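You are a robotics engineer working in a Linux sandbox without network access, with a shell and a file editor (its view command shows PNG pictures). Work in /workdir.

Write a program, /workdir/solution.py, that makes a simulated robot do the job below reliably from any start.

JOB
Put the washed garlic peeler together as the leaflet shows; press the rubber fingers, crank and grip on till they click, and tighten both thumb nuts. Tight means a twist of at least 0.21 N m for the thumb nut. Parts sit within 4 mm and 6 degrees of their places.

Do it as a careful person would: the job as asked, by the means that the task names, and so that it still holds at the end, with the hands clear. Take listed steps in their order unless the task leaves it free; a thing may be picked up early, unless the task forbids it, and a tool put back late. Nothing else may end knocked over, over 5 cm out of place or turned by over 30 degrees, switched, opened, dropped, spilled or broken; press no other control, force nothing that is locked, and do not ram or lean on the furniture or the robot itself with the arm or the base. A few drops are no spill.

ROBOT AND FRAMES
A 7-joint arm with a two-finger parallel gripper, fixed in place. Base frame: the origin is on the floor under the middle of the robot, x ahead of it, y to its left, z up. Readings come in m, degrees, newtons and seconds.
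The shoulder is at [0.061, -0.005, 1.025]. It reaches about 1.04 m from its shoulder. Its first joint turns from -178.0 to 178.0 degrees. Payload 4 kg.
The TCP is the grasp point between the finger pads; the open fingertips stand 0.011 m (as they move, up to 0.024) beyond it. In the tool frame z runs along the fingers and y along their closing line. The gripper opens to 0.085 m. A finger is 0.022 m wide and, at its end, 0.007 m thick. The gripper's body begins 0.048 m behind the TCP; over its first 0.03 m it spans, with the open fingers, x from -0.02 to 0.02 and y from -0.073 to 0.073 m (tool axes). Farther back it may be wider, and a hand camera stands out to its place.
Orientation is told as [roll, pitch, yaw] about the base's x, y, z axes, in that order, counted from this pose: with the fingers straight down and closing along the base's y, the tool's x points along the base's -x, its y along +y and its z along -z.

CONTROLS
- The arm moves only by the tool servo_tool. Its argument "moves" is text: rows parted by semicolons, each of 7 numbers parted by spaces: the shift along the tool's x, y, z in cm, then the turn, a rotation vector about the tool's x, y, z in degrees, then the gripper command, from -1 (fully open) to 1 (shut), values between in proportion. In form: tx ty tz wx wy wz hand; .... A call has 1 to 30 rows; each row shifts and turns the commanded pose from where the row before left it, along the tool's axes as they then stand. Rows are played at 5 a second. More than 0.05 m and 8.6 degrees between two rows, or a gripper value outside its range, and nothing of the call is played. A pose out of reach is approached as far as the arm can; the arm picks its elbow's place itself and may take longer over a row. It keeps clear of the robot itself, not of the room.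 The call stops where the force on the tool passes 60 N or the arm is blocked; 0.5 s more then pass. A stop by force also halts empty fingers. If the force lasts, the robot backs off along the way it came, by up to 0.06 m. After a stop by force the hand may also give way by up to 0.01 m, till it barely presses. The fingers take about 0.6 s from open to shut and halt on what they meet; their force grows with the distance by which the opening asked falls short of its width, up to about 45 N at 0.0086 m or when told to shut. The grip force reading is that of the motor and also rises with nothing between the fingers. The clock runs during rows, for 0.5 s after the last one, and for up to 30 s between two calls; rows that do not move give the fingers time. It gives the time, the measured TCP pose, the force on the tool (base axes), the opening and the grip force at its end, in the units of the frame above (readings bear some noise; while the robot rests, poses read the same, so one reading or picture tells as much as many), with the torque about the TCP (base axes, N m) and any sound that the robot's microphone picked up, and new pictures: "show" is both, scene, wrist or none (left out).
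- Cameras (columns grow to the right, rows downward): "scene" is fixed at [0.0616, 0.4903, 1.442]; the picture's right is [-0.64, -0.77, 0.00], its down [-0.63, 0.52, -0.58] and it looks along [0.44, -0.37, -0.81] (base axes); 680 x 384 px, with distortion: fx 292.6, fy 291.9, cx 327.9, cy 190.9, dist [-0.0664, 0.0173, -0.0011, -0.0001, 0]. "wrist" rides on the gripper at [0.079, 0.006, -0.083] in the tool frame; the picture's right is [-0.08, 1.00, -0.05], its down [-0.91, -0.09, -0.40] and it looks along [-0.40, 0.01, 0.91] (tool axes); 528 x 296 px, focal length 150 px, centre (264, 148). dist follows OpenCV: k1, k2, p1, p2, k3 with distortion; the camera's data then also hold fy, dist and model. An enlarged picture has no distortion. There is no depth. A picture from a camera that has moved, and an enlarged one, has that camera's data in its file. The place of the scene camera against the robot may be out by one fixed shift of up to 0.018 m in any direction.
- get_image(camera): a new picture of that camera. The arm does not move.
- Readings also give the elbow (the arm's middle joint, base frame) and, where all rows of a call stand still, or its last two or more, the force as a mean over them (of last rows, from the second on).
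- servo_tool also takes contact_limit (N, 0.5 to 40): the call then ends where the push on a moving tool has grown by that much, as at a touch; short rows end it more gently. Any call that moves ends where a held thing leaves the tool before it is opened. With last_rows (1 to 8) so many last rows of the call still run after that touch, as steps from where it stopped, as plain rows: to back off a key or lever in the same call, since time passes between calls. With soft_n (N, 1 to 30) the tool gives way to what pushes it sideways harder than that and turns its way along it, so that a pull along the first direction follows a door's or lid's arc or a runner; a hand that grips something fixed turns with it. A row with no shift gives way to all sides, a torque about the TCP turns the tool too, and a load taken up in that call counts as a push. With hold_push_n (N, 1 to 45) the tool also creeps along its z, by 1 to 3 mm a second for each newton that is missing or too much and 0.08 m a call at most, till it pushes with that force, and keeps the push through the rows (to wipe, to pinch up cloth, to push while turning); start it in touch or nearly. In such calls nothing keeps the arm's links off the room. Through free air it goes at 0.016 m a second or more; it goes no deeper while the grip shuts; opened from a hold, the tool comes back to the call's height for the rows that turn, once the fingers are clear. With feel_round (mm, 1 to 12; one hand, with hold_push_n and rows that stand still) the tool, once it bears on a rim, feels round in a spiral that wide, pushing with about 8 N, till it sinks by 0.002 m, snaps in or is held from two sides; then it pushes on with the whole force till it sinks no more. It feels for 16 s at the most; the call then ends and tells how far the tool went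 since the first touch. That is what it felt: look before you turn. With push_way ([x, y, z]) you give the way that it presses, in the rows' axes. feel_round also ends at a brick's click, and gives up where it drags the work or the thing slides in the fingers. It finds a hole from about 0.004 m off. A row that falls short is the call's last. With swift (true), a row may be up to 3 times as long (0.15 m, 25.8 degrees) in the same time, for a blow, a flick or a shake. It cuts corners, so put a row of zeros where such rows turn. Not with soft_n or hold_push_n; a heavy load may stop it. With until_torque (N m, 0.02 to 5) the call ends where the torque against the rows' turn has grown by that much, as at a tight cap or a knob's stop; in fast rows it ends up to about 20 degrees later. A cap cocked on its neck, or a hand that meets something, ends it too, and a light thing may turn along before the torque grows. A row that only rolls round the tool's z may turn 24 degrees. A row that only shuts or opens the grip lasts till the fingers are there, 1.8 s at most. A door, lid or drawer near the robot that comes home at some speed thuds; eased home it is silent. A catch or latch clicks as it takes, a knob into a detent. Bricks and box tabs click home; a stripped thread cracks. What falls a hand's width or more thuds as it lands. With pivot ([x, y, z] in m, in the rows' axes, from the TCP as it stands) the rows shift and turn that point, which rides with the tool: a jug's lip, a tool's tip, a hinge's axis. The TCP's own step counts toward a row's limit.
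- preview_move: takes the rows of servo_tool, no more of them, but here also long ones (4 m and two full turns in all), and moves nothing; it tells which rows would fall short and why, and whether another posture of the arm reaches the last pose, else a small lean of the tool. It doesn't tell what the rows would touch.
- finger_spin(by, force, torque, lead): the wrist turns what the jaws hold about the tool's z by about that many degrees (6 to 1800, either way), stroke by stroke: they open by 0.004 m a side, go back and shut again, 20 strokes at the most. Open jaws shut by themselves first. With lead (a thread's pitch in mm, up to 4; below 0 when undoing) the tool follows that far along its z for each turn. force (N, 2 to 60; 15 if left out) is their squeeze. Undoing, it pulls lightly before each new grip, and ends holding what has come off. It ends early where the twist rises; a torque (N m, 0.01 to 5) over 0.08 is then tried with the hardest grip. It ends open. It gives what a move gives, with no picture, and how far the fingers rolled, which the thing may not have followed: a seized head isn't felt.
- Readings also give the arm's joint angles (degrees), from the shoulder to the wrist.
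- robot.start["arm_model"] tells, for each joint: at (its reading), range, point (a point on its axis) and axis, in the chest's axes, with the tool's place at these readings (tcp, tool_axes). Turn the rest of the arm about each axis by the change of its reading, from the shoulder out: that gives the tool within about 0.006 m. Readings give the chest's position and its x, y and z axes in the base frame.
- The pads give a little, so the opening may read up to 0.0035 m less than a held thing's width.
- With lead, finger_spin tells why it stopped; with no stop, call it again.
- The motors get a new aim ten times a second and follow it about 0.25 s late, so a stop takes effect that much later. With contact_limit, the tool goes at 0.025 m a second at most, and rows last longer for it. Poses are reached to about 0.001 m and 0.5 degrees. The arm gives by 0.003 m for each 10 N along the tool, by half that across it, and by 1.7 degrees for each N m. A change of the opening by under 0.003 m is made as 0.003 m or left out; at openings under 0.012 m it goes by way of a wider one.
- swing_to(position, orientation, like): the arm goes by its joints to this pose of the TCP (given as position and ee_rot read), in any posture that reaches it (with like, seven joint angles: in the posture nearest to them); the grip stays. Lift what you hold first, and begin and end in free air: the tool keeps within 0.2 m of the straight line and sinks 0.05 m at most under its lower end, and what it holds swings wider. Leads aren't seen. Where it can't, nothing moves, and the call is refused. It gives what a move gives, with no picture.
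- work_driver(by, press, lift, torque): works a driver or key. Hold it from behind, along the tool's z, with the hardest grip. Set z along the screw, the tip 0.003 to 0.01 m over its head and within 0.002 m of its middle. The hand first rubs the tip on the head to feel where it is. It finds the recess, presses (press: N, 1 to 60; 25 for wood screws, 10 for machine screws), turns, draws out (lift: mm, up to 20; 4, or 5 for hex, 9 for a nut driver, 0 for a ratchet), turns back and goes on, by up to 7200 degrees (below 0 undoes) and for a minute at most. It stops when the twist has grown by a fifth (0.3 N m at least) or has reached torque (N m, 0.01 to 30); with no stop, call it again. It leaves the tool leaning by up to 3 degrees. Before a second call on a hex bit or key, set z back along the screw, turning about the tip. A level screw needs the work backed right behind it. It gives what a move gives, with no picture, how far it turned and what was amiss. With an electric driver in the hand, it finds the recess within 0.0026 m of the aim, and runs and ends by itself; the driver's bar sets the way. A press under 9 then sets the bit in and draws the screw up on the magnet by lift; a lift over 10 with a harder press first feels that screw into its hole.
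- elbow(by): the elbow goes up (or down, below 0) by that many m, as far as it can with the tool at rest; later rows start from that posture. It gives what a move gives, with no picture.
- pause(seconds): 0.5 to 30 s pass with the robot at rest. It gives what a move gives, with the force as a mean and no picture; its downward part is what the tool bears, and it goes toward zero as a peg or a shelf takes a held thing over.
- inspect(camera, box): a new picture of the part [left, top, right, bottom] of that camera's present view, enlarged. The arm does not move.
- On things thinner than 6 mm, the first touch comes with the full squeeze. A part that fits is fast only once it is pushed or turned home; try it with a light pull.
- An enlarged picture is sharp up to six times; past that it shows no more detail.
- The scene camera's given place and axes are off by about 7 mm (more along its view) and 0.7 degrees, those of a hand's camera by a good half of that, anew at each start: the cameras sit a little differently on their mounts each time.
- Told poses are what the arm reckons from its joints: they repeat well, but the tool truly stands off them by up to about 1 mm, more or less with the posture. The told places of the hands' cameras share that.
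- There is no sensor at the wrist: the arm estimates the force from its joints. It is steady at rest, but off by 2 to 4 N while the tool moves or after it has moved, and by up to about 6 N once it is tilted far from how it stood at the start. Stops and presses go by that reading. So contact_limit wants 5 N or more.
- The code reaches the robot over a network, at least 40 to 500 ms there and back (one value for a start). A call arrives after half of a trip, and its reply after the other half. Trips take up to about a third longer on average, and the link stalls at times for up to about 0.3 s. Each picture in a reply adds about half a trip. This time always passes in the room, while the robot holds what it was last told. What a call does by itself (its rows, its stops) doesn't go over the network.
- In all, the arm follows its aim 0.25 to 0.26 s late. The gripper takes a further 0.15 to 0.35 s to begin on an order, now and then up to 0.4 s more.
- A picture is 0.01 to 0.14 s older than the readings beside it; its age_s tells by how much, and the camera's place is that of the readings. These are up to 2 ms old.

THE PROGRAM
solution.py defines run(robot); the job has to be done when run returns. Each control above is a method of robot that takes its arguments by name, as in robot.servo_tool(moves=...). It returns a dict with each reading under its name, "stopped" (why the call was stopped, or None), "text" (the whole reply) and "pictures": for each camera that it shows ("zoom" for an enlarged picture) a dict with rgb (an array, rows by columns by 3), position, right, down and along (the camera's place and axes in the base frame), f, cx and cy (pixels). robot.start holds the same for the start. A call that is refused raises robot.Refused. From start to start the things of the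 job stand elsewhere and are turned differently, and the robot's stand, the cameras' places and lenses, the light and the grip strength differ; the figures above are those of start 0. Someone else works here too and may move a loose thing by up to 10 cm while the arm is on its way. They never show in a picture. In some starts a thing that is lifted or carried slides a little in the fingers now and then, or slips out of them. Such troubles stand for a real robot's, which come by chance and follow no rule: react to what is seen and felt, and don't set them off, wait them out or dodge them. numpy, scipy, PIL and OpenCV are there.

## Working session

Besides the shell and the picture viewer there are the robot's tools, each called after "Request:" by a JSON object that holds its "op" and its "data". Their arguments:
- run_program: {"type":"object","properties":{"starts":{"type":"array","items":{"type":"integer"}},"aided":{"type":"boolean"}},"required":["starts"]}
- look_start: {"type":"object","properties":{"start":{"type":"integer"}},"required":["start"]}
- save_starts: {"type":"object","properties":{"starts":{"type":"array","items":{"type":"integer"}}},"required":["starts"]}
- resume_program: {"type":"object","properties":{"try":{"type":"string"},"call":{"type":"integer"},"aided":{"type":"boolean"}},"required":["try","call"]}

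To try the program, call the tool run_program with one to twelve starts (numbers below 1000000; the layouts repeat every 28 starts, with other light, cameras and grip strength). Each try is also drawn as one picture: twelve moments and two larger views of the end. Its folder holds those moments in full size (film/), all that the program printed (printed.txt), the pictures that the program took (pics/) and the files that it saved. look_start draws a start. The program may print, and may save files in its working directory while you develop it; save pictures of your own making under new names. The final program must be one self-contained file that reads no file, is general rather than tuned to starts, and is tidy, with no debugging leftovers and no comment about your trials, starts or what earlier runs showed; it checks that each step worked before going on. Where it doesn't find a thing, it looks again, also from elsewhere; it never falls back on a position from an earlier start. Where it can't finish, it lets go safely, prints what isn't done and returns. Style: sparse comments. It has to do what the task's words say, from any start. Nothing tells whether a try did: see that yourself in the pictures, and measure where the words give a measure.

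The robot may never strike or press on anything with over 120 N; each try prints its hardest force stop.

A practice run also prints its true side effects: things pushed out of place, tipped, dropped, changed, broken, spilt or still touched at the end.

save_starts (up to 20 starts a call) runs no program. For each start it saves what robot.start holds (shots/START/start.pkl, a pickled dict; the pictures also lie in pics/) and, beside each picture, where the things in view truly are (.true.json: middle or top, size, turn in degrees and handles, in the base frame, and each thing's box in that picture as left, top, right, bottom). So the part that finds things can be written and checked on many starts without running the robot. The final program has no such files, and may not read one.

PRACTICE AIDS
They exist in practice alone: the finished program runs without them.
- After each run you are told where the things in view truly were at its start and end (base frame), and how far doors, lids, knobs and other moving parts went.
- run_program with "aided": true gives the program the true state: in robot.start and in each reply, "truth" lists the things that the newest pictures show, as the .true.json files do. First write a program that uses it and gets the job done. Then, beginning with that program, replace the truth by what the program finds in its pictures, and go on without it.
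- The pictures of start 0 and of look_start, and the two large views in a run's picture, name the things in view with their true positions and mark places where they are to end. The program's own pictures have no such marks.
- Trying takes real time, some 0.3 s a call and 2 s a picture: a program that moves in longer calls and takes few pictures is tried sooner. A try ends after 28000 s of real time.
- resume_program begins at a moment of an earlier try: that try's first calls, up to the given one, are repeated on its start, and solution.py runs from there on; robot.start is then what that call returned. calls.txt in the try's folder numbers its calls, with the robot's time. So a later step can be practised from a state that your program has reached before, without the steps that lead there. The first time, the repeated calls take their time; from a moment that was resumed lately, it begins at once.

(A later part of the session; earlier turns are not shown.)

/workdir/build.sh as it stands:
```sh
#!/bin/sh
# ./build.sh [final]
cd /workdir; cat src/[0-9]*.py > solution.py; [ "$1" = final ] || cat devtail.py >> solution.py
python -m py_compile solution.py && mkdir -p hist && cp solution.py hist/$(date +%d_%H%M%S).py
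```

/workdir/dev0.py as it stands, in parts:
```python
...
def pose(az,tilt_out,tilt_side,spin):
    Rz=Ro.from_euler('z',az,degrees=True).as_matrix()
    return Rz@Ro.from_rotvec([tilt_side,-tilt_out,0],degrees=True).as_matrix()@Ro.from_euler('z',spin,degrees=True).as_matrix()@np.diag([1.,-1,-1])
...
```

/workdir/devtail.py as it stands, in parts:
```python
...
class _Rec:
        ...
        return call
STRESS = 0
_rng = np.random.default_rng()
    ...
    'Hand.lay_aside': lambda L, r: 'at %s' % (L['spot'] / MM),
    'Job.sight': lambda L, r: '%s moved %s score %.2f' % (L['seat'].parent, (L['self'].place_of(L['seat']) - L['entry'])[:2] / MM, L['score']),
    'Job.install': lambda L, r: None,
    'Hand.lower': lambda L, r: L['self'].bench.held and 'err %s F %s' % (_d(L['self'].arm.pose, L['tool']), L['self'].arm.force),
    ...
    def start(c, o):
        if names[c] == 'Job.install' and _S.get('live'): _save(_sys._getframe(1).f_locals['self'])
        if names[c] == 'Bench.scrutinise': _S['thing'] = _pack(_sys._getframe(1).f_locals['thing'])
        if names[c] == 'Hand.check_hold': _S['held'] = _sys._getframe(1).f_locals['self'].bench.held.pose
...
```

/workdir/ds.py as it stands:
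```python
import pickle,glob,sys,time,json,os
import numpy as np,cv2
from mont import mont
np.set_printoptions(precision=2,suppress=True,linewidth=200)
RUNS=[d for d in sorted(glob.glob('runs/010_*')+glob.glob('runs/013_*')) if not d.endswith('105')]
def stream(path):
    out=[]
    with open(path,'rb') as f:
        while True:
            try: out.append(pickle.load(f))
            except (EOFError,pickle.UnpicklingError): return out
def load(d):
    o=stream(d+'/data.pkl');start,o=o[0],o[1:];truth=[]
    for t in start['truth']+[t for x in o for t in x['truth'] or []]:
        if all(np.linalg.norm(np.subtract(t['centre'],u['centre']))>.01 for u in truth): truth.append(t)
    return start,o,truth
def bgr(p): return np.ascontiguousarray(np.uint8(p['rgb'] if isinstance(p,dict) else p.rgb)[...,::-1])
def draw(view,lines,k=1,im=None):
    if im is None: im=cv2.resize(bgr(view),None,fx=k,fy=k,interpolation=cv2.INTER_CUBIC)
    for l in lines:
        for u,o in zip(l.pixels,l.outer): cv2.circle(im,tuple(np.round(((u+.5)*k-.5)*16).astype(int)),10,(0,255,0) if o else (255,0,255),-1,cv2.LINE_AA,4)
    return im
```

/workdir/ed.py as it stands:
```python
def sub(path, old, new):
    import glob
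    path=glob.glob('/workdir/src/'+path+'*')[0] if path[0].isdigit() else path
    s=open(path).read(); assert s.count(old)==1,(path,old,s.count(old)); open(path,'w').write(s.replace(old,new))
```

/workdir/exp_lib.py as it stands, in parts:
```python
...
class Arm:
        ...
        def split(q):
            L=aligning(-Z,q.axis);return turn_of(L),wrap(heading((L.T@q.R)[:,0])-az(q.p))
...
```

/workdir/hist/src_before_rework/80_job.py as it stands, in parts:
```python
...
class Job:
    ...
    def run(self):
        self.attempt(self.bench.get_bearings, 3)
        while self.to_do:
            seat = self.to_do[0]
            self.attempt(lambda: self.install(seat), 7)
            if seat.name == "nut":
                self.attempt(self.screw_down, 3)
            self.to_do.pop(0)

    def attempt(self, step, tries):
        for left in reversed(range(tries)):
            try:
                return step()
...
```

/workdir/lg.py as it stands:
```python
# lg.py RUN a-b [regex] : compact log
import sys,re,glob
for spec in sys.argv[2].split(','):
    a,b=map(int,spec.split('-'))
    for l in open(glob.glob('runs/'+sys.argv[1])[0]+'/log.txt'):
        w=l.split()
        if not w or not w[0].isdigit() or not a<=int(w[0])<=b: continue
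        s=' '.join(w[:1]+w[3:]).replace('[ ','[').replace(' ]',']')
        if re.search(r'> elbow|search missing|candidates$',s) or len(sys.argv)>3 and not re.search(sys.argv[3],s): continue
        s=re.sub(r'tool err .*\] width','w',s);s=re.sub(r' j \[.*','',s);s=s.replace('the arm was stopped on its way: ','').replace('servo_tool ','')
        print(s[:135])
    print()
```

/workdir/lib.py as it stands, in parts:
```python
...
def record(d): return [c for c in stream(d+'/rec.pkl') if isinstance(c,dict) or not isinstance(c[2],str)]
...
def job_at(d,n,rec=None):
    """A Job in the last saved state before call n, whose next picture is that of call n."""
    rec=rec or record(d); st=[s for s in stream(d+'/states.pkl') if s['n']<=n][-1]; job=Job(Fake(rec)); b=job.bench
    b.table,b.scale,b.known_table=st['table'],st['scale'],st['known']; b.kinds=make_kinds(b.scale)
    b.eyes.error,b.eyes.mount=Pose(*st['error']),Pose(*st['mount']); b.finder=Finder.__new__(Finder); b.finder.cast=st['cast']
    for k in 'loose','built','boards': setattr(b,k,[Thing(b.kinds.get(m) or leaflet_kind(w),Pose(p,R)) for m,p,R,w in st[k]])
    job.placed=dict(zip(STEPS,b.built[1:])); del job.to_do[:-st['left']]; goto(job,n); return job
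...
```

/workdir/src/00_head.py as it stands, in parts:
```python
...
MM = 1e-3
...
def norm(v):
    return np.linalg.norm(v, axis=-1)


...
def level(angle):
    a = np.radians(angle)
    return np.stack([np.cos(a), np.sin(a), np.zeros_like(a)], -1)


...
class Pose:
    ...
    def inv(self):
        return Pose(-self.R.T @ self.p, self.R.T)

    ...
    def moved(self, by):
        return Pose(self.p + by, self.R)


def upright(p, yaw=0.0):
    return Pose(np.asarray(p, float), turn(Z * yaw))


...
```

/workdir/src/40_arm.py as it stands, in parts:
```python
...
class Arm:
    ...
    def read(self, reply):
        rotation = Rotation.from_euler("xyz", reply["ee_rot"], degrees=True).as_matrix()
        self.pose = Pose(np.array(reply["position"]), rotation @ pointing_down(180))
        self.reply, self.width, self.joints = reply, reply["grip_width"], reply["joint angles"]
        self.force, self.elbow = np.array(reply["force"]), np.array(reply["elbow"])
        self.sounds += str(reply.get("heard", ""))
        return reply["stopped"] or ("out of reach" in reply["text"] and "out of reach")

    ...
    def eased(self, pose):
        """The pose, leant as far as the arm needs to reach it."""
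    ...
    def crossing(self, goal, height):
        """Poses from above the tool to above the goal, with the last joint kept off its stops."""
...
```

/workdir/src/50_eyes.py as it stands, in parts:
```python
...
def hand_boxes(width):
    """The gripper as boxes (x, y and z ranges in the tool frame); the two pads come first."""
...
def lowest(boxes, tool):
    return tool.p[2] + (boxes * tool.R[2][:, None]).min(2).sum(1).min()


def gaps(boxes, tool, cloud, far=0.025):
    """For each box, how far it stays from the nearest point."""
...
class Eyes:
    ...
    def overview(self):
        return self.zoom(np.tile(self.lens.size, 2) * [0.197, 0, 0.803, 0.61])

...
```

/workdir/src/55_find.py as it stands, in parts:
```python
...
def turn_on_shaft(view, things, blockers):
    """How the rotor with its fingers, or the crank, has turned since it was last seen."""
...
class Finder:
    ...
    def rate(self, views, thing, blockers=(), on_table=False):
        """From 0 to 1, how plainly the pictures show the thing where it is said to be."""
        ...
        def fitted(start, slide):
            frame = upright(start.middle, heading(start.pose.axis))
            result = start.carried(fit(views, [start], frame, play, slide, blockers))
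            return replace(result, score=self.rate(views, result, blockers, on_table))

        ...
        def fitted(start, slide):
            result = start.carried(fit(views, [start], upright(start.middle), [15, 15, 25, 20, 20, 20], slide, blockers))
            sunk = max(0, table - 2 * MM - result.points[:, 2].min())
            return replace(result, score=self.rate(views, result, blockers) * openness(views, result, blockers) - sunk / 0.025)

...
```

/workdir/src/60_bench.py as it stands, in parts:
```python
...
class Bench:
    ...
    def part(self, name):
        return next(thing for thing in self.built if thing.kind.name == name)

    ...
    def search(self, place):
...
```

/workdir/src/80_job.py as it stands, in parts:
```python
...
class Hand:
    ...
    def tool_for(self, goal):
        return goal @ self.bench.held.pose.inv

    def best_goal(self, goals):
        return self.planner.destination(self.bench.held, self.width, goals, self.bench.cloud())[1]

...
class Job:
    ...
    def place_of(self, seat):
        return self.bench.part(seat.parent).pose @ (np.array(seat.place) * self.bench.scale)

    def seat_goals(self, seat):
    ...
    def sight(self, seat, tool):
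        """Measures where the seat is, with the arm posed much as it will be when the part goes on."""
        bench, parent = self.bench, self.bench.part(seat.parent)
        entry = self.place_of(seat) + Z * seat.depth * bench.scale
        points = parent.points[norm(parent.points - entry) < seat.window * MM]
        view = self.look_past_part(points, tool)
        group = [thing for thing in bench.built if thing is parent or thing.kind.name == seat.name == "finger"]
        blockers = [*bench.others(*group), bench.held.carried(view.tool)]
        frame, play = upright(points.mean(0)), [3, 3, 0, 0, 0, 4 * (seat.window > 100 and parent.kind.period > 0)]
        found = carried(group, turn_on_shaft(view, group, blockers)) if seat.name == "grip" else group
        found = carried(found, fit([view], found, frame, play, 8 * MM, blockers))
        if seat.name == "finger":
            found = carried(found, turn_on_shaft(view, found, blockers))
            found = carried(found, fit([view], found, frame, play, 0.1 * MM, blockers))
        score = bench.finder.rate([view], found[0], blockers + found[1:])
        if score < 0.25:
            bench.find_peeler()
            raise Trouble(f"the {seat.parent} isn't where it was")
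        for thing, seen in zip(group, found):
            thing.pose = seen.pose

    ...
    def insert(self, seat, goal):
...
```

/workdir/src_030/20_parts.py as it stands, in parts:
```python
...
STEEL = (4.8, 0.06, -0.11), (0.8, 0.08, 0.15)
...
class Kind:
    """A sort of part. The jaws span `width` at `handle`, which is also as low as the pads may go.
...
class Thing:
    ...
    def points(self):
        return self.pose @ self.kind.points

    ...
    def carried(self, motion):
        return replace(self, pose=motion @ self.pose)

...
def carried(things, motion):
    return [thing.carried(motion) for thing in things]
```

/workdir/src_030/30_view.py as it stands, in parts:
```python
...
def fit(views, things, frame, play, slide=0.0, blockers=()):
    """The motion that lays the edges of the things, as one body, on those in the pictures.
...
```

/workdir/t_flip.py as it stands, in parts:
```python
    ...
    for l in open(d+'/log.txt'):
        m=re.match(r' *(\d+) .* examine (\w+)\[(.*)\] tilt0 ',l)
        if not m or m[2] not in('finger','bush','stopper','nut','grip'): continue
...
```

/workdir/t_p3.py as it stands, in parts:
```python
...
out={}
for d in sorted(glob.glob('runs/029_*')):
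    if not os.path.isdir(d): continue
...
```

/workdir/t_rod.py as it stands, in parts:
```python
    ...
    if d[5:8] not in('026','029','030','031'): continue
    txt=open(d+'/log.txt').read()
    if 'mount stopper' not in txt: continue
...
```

```bash
cd /workdir && export OMP_NUM_THREADS=1 && python - <<'EOF'
from ed import sub
sub('80','''        bench, parent = self.bench, self.bench.part(seat.parent)
        entry = self.place_of(seat)''','''        def fitted(things, slide):
            return carried(things, fit([view], things, frame, play, slide * MM, blockers))

        def score(things):
            return bench.finder.rate([view], things[0], blockers + things[1:])

        bench, parent = self.bench, self.bench.part(seat.parent)
        entry = self.place_of(seat)''')
sub('80','''        found = carried(found, fit([view], found, frame, play, 8 * MM, blockers))
        if seat.name == "finger":
            found = carried(found, turn_on_shaft(view, found, blockers))
            found = carried(found, fit([view], found, frame, play, 0.1 * MM, blockers))
        score = bench.finder.rate([view], found[0], blockers + found[1:])
        if score < 0.25:
''','''        if seat.name == "nut":
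            found = [replace(parent, kind=Kind("rods", STEEL, parent.kind.solids[2:]))]
        found = max((fitted(found, slide) for slide in (2, 4.5, 8)), key=score)
        if seat.name == "finger":
            found = fitted(carried(found, turn_on_shaft(view, found, blockers)), 0.1)
        if score(found) < 0.25:
''')
s=open('devtail.py').read()
s=s.replace("[:2] / MM, L['score']),\n    'Job.install'","[:2] / MM, L['score'](L['found'])),\n    'Job.install'")
open('devtail.py','w').write(s)
EOF
grep -n "Job.sight" devtail.py
cat > t_sight.py <<'EOF'
"""Replays Job.sight on recorded pictures, from a disturbed start."""
from lib import *
import re as _re
np.set_printoptions(precision=1,suppress=True,linewidth=200)
rng=np.random.default_rng(0);R={}
for d in sorted(glob.glob('runs/029_*')+glob.glob('runs/031_*'))[int(sys.argv[1])::2]:
    L=[l for l in open(d+'/log.txt') if ' sight ' in l]
    rec=record(d);seen=set()
    for l in L:
        n=int(l.split()[0]);job=job_at(d,n,rec);b=job.bench;seat=job.to_do[0]
        if seat in seen or seat.name not in sys.argv[2:]: continue
        seen.add(seat)
        v=b.eyes.overview();job.look_past_part=lambda *a:v;b.held=Thing(b.kinds[seat.name],upright([0,0,-1]))
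        poses=[t.pose for t in b.built];res=[]
        for k in range(5):
            j=level(rng.uniform(0,360))*rng.uniform(0,5)*MM*(k>0)
            for t,p in zip(b.built,poses): t.pose=p.moved(j) if t.kind.name in(seat.parent,seat.name) else p
            try: job.sight(seat,None);res.append(job.place_of(seat))
            except Exception as e: res.append(np.zeros(3));print(repr(e))
        for t,p in zip(b.built,poses): t.pose=p
        old=np.array([float(x) for x in _re.search(r'\[(.*)\]',l)[1].split()]);new=(res[0]-job.place_of(seat))[:2]/MM
        e=norm(np.array(res[1:])-res[0])/MM;R.setdefault(seat.name,[]).append(e)
        if norm(new-old)>.7 or e.max()>1.2: print(d[-3:],n,seat.name,old,new,e,flush=True)
print({k:(len(v),(np.array(v)>1.2).mean().round(3)) for k,v in R.items()})
EOF
A="nut collar rotor bush stopper crank grip"; (python t_sight.py 0 $A > /tmp/a.txt 2>&1 & python t_sight.py 1 $A > /tmp/b.txt 2>&1; wait); cat /tmp/a.txt /tmp/b.txt
```

```text
71:    'Job.sight': lambda L, r: '%s moved %s score %.2f' % (L['seat'].parent, (L['self'].place_of(L['seat']) - L['entry'])[:2] / MM, L['score'](L['found'])),
189 775 grip [ 0.7 -1. ] [ 0.7 -1. ] [0.4 0.  2.1 0. ]
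195 693 grip [-0.2  0. ] [-0.2  0. ] [3.4 0.  0.  0. ]
219 739 grip [0.8 0.1] [0.8 0.1] [0.  0.  1.7 1.7]
{'collar': (12, np.float64(0.0)), 'rotor': (12, np.float64(0.0)), 'bush': (11, np.float64(0.0)), 'stopper': (11, np.float64(0.0)), 'nut': (22, np.float64(0.0)), 'crank': (11, np.float64(0.0)), 'grip': (11, np.float64(0.091))}
192 701 grip [-0.2 -0.5] [-0.2 -0.5] [4.1 0.  0.  0. ]
196 882 grip [-0.7 -0.1] [-0.7 -0.1] [0.  0.  0.  1.6]
200 568 nut [-1.  -0.1] [-1.  -0.2] [5.8 0.  0.  0. ]
214 697 grip [ 0.2 -1.4] [ 0.2 -1.4] [0.  2.2 0.  2.4]
216 785 grip [ 0.4 -0.6] [ 0.4 -0.6] [0.  0.  4.2 0. ]
218 612 nut [ 4.4 -3.7] [-0.6  0.9] [0. 0. 0. 0.]
{'collar': (11, np.float64(0.0)), 'rotor': (11, np.float64(0.0)), 'bush': (11, np.float64(0.0)), 'stopper': (11, np.float64(0.0)), 'nut': (22, np.float64(0.011)), 'crank': (11, np.float64(0.0)), 'grip': (11, np.float64(0.114))}
```

```bash
cd /workdir && for s in 211 212 217 218 219; do echo == $s; python lg.py 031_start$s 0-999 | grep -B6 -A3 -E "isn't where it was seen|TROUBLE.*out of reach" | cut -c1-170; done
```

```text
== 211
224 > {} z812.4 F [-0.3, 0.1, 21.3] w15.5 heard: snap
225 press way [-2.5 -1.8 -15.] now [0.1 1.7 -1.6] [-0.2 -0.2 0.] F [1. 0.5 0.4]
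227 mount finger cpu 70 ======
229 grasp cost 2.2 att [41. -18. 0. 67.] w16 r0.59
233 examine finger[569 306 747] tilt90 s0.00 WEAK
239 scrutinise False finger[559 305 782] tilt47 s0.04
239 TROUBLE the finger isn't where it was seen
244 candidates finger[602 391 747] tilt90 s0.95, finger[530 347 747] tilt90 s0.94, finger[258 295 747] tilt90 s0.47
244 candidates finger[528 344 761] tilt90 s0.66, finger[522 347 768] tilt180 s0.46, finger[521 343 768] tilt0 s0.32
244 candidates finger[463 313 796] tilt0 s0.94, finger[462 311 796] tilt180 s0.73
== 212
608 measure nut off [0. 0.2 -7.5] z 98.4 tilt 0.5 score 0.92
612 measure nut off [-0.4 0.4 -7.8] z 98.1 tilt 0.5 score 0.91
612 mount nut cpu 51 ======
614 grasp cost 2.1 att [-6. -14. 0. -22.] w21 r0.76
616 examine crank[796 -91 755] tilt0 s0.05 WEAK
622 scrutinise False crank[796 -94 754] tilt1 s0.03
622 TROUBLE the crank isn't where it was seen
627 candidates crank[833 -6 755] tilt0 s0.78, crank[832 -7 755] tilt180 s0.67, crank[834 -6 756] tilt90 s0.42
627 candidates crank[543 192 768] tilt0 s0.47, crank[544 189 768] tilt180 s0.35, crank[519 299 769] tilt0 s0.34
627 candidates crank[520 299 771] tilt0 s0.35, crank[488 315 771] tilt0 s0.32, crank[522 299 771] tilt180 s0.31
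== 217
275 check_hold finger* change [0. 0. 0.] [0. 0. 0.] score 1.10 w 13.9
279 set_down finger[265 501 750] tilt90 s0.00 att [1. 0. 0. -87.]
285 scrutinise True finger[264 502 748] tilt91 s0.98
285 grasp cost 2.0 att [45. 3. 0. 94.] w16 r0.54
289 examine finger[262 497 747] tilt90 s0.01 WEAK
295 scrutinise False finger[262 501 781] tilt27 s0.02
295 TROUBLE the finger isn't where it was seen
300 candidates finger[257 437 747] tilt90 s0.83, finger[183 553 747] tilt90 s0.62, finger[190 554 754] tilt0 s0.60
300 candidates finger[465 442 768] tilt0 s0.37, finger[452 443 768] tilt180 s0.34, finger[462 442 761] tilt90 s0.33
306 scrutinise True finger[257 437 748] tilt90 s0.91
== 218
244 > {} z810.2 F [0.9, 0.1, 25.1] w14.9 heard: snap
245 press way [-0.4 -2.9 -15.] now [1.4 0.7 -1.2] [0.4 -0. 0.2] F [4.9 -0.3 1.5]
247 mount finger cpu 25 ======
249 grasp cost 4.8 att [-14. 27. 0. 27.] w15 r0.40
252 examine finger[230 350 747] tilt90 s0.00 WEAK
258 scrutinise False finger[233 337 777] tilt117 s0.05
258 TROUBLE the finger isn't where it was seen
263 candidates finger[277 275 747] tilt90 s0.92, finger[281 496 747] tilt90 s0.86, finger[269 278 754] tilt180 s0.61
263 candidates finger[403 372 761] tilt90 s0.37, finger[409 392 761] tilt90 s0.32, finger[359 299 767] tilt180 s0.25
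263 candidates finger[413 325 763] tilt90 s0.37, finger[441 357 763] tilt90 s0.35, finger[439 355 770] tilt0 s0.27
== 219
213 mount finger cpu 23 ======
215 grasp cost 4.0 att [29. 25. 0. -50.] w15 r0.38
218 examine finger[387 183 751] tilt90 s1.15
218 grasp cost 2.8 att [-48. -35. 0. -54.] w15 r0.36
221 > {} z810.4 F [1.4, -0.3, -0.1] w29.3 out of reach, approached as far as the arm can: row 2 (row 2: the arm would meet the robot's 
224 > {} z814.8 F [1.9, 1.1, 0.9] w29.3 out of reach, approached as far as the arm can: row 1 (row 1: the arm would meet the robot's bo
225 TROUBLE out of reach
228 grasp cost 8.3 att [55. -24. 0. 67.] w15 r0.23
232 examine finger[281 94 750] tilt90 s0.88
232 grasp cost 3.0 att [-33. 31. 0. 47.] w15 r0.25
```

```bash
cd /workdir && export OMP_NUM_THREADS=1 && python - <<'EOF'
from ed import sub
sub('80','''        if seat.name == "finger":
            found = fitted(carried(found, turn_on''','''        if seat.name in ("finger", "grip"):
            found = fitted(carried(found, turn_on''')
EOF
A="grip pan drum lid"; (python t_sight.py 0 $A > /tmp/a.txt 2>&1 & python t_sight.py 1 $A > /tmp/b.txt 2>&1; wait); cat /tmp/a.txt /tmp/b.txt; cat slips.py; python slips.py '0[23][1569]_*'
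```

```text
211 844 grip [ 0.8 -1. ] [ 0.8 -1. ] [0.  0.  0.  1.4]
{'pan': (12, np.float64(0.0)), 'drum': (11, np.float64(0.0)), 'lid': (11, np.float64(0.0)), 'grip': (11, np.float64(0.023))}
212 702 grip [-0.5  0.6] [-0.5  0.6] [0.  0.  0.  2.9]
214 697 grip [ 0.2 -1.4] [ 0.2 -1.4] [0.  0.  0.  2.4]
{'pan': (11, np.float64(0.0)), 'drum': (11, np.float64(0.0)), 'lid': (11, np.float64(0.0)), 'grip': (11, np.float64(0.045))}
import re,glob,sys
for f in sorted(glob.glob('runs/%s/log.txt'%sys.argv[1])):
    L=open(f).read().split('\n'); name=None; nf=0
    for i,l in enumerate(L):
        m=re.search(r'check_hold (\w+)',l)
        if m: name=m[1]
        if ' fetch ' in l: nf+=1; t0=float(l.split()[1]); at=[x for x in L[:i] if 'examine' in x][-1].split('examine ')[1]
        if 'TROUBLE' in l and ('left the tool' in l or 'slipped' in l or "come up" in l):
            nxt=[x for x in L[i:] if 'examine '+name in x or 'candidates' in x][:1]
            print(f[5:-8],name,'fetch#',nf,'dt %.1f'%(float(l.split()[1])-t0),at,'->',re.search(r'z\d+',L[i-1]) and re.search(r'z\d+',L[i-1])[0],nxt and nxt[0][28:66])
025_start156 finger fetch# 11 dt 3.8 finger[408  97 753] tilt90 s0.91 -> z826 finger[452  94 753] tilt90 s0.89, fing
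025_start160 finger fetch# 23 dt 2.2 finger[672 598 746] tilt90 s0.90 -> z940 finger[728 651 746] tilt90 s0.93, fing
025_start162 finger fetch# 22 dt 1.6 finger[632 227 755] tilt0 s0.98 -> z799 finger[654 227 747] tilt90 s0.85, fing
025_start162 finger fetch# 32 dt 3.4 finger[301 363 754] tilt0 s0.98 -> z799 finger[302 362 754] tilt0 s0.95, finge
025_start163 collar fetch# 2 dt 2.6 collar[359 -14 748] tilt0 s0.56 -> z922 collar[ 388 -102  753] tilt90 s0.72, c
025_start163 crank fetch# 25 dt 23.5 crank[ 735 -323  752] tilt0 s0.92 -> z794 crank[ 562 -247  752] tilt0 s0.82, cra
025_start164 lid fetch# 19 dt 1.5 lid[577  85 754] tilt0 s0.97 -> z940 lid[564  59 754] tilt0 s0.96, lid[580 
025_start164 bush fetch# 21 dt 0.7 bush[ 558 -112  751] tilt0 s0.93 -> z805 bush[ 562 -117  751] tilt0 s0.79, bush
026_start160 lid fetch# 20 dt 1.6 lid[382  20 750] tilt0 s0.96 -> z979 lid[267  26 751] tilt0 s0.94, lid[307 
026_start165 finger fetch# 10 dt 1.8 finger[ 662 -147  752] tilt90 s0.92 -> z824 finger[662 -65 759] tilt0 s0.97, finge
026_start166 finger fetch# 17 dt 2.4 finger[333 462 754] tilt0 s0.98 -> z939 finger[366 443 753] tilt0 s0.96, finge
026_start166 drum fetch# 19 dt 1.9 drum[628 146 775] tilt0 s0.83 -> z1031 drum[686 206 776] tilt0 s0.75, drum[78
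026_start166 bush fetch# 22 dt 3.2 bush[436 629 747] tilt0 s0.94 -> z959 bush[326 382 751] tilt90 s0.70, bush[3
026_start167 lid fetch# 18 dt 1.4 lid[525 191 749] tilt0 s0.87 -> z900 lid[529 206 749] tilt0 s0.95, lid[479 
026_start167 bush fetch# 20 dt 1.9 bush[105 569 745] tilt0 s0.89 -> z937 bush[147 541 745] tilt180 s0.84, bush[
026_start167 bush fetch# 22 dt 1.6 bush[166 548 749] tilt90 s0.91 -> z954 bush[181 547 745] tilt0 s0.86, bush[18
026_start172 pan fetch# 1 dt 1.9 pan[ 380 -557  744] tilt0 s0.86 -> z913 pan[ 396 -494  744] tilt0 s0.85, pan[ 
026_start172 nut fetch# 25 dt 2.3 nut[293  69 740] tilt0 s0.79 -> z933 nut[415  24 740] tilt180 s0.77, nut[41
026_start172 nut fetch# 26 dt 2.0 nut[414  24 737] tilt0 s0.80 -> z845 nut[419  11 740] tilt0 s0.78, nut[419 
029_start192 finger fetch# 16 dt 7.2 finger[558 194 750] tilt90 s0.91 -> z822 finger[463 159 750] tilt90 s0.87, fing
029_start196 finger fetch# 5 dt 4.9 finger[369 443 744] tilt90 s0.91 -> z815 finger[392 465 744] tilt90 s0.90, fing
029_start196 finger fetch# 19 dt 2.8 finger[488 145 751] tilt0 s0.98 -> z901 finger[491 209 751] tilt0 s0.96, finge
029_start196 lid fetch# 22 dt 1.9 lid[629 102 746] tilt0 s0.82 -> z918 lid[636 109 748] tilt0 s0.95, lid[530 
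031_start211 pan fetch# 1 dt 8.1 pan[355  68 750] tilt0 s0.87 -> z889 pan[567  68 750] tilt0 s0.34
031_start211 pan fetch# 2 dt 2.1 pan[426 310 764] tilt0 s0.86 -> z920 finger[569 306 747] tilt90 s0.90, fing
031_start211 finger fetch# 6 dt 5.3 finger[344 423 747] tilt90 s0.97 -> z818 finger[309 390 747] tilt90 s0.89, fing
031_start211 finger fetch# 20 dt 7.5 finger[625 671 747] tilt90 s0.91 -> z789 finger[301 479 747] tilt90 s0.90, fing
031_start214 bush fetch# 20 dt 0.8 bush[683 170 752] tilt0 s0.94 -> z804 bush[680 171 752] tilt0 s0.81, bush[68
031_start216 finger fetch# 9 dt 2.9 finger[352 223 746] tilt90 s0.98 -> z838 finger[341 448 746] tilt90 s0.95, fing
031_start217 rotor fetch# 3 dt 1.7 rotor[911 243 792] tilt0 s0.91 -> z977 rotor[919 246 792] tilt0 s0.79
031_start217 crank fetch# 29 dt 1.6 crank[610  97 748] tilt0 s0.79 -> z859 crank[607 159 749] tilt0 s0.83, crank[
031_start219 finger fetch# 13 dt 0.7 finger[489 357 750] tilt90 s0.92 -> z788 finger[491 356 751] tilt90 s0.91, fing
031_start219 crank fetch# 26 dt 1.2 crank[ 565 -244  752] tilt0 s0.85 -> z921 crank[ 533 -278  753] tilt0 s0.78, cra
031_start220 stopper fetch# 21 dt 2.4 stopper[ 407 -519  753] tilt0 s0.99 -> z911 stopper[ 459 -409  754] tilt180 s0.94,
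031_start220 nut fetch# 26 dt 2.5 nut[414 234 748] tilt0 s0.93 -> z915 nut[265  77 749] tilt180 s0.82, nut[26
031_start222 pan fetch# 1 dt 3.3 pan[539 644 748] tilt0 s0.87 -> z958 pan[650 111 748] tilt0 s0.28, pan[314 
```

```bash
cd /workdir && export OMP_NUM_THREADS=1 && python - <<'EOF'
from ed import sub
sub('60','''        arm, cloud, boxes = self.arm, self.cloud(), hand_boxes(max(self.arm.width, self.arm.opening))
        if self.held:
            boxes = np.r_[boxes, [np.c_[self.held.points.min(0), self.held.points.max(0)]]]
        else:
''','''        def clear(tool):
            return all(lowest(boxes, tool @ seat) > floor + 0.02 and gaps(boxes, tool @ seat, cloud).min() > 0.018
                       for boxes, seat in bodies)

        arm, cloud = self.arm, self.cloud()
        bodies = [(hand_boxes(max(arm.width, arm.opening)), upright([0, 0, 0]))]
        if self.held:
            bodies.append((self.held.kind.box[None], self.held.pose))
        else:
''')
sub('60','''            poses = map(arm.eased, arm.crossing(goal, height)) if height > floor else [None]
            if all(q and lowest(boxes, q) > floor + 0.02 and gaps(boxes, q, cloud).min() > 0.018 for q in poses):
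''','''            if height > floor and all(clear(arm.eased(q)) for q in arm.crossing(goal, height)):
''')
sub('20','''        low, high = self.points.min(0), self.points.max(0)
        self.middle, self.height = (low + high) / 2, high[2]
''','''        self.box = np.c_[self.points.min(0), self.points.max(0)]
        self.middle, self.height = self.box.mean(1), self.box[2, 1]
''')
EOF
sed -i 's/^STRESS = 0/STRESS = 1/' devtail.py && ./build.sh; python - <<'EOF'
import sys; sys.path.insert(0,'/workdir')
from lib import *
job=job_at('runs/031_start222',43);b=job.bench;t=[t for t in b.loose if t.kind.name=='pan'][0];b.loose.remove(t)
b.held=Thing(t.kind,b.arm.pose.moved(-Z*.02).inv@t.pose);job.hand.width=.018
def glide(*s,**k): print(np.round([(q.p[2]-b.table)/MM for q in s])); raise SystemExit
b.arm.glide=glide
seat=job.to_do[0];g=job.hand.best_goal(job.seat_goals(seat));job.sight(seat,job.hand.tool_for(g))
EOF
```

```text
[180. 180. 180. 180. 180. 180. 180. 180. 180. 180. 180. 180. 180.]
```

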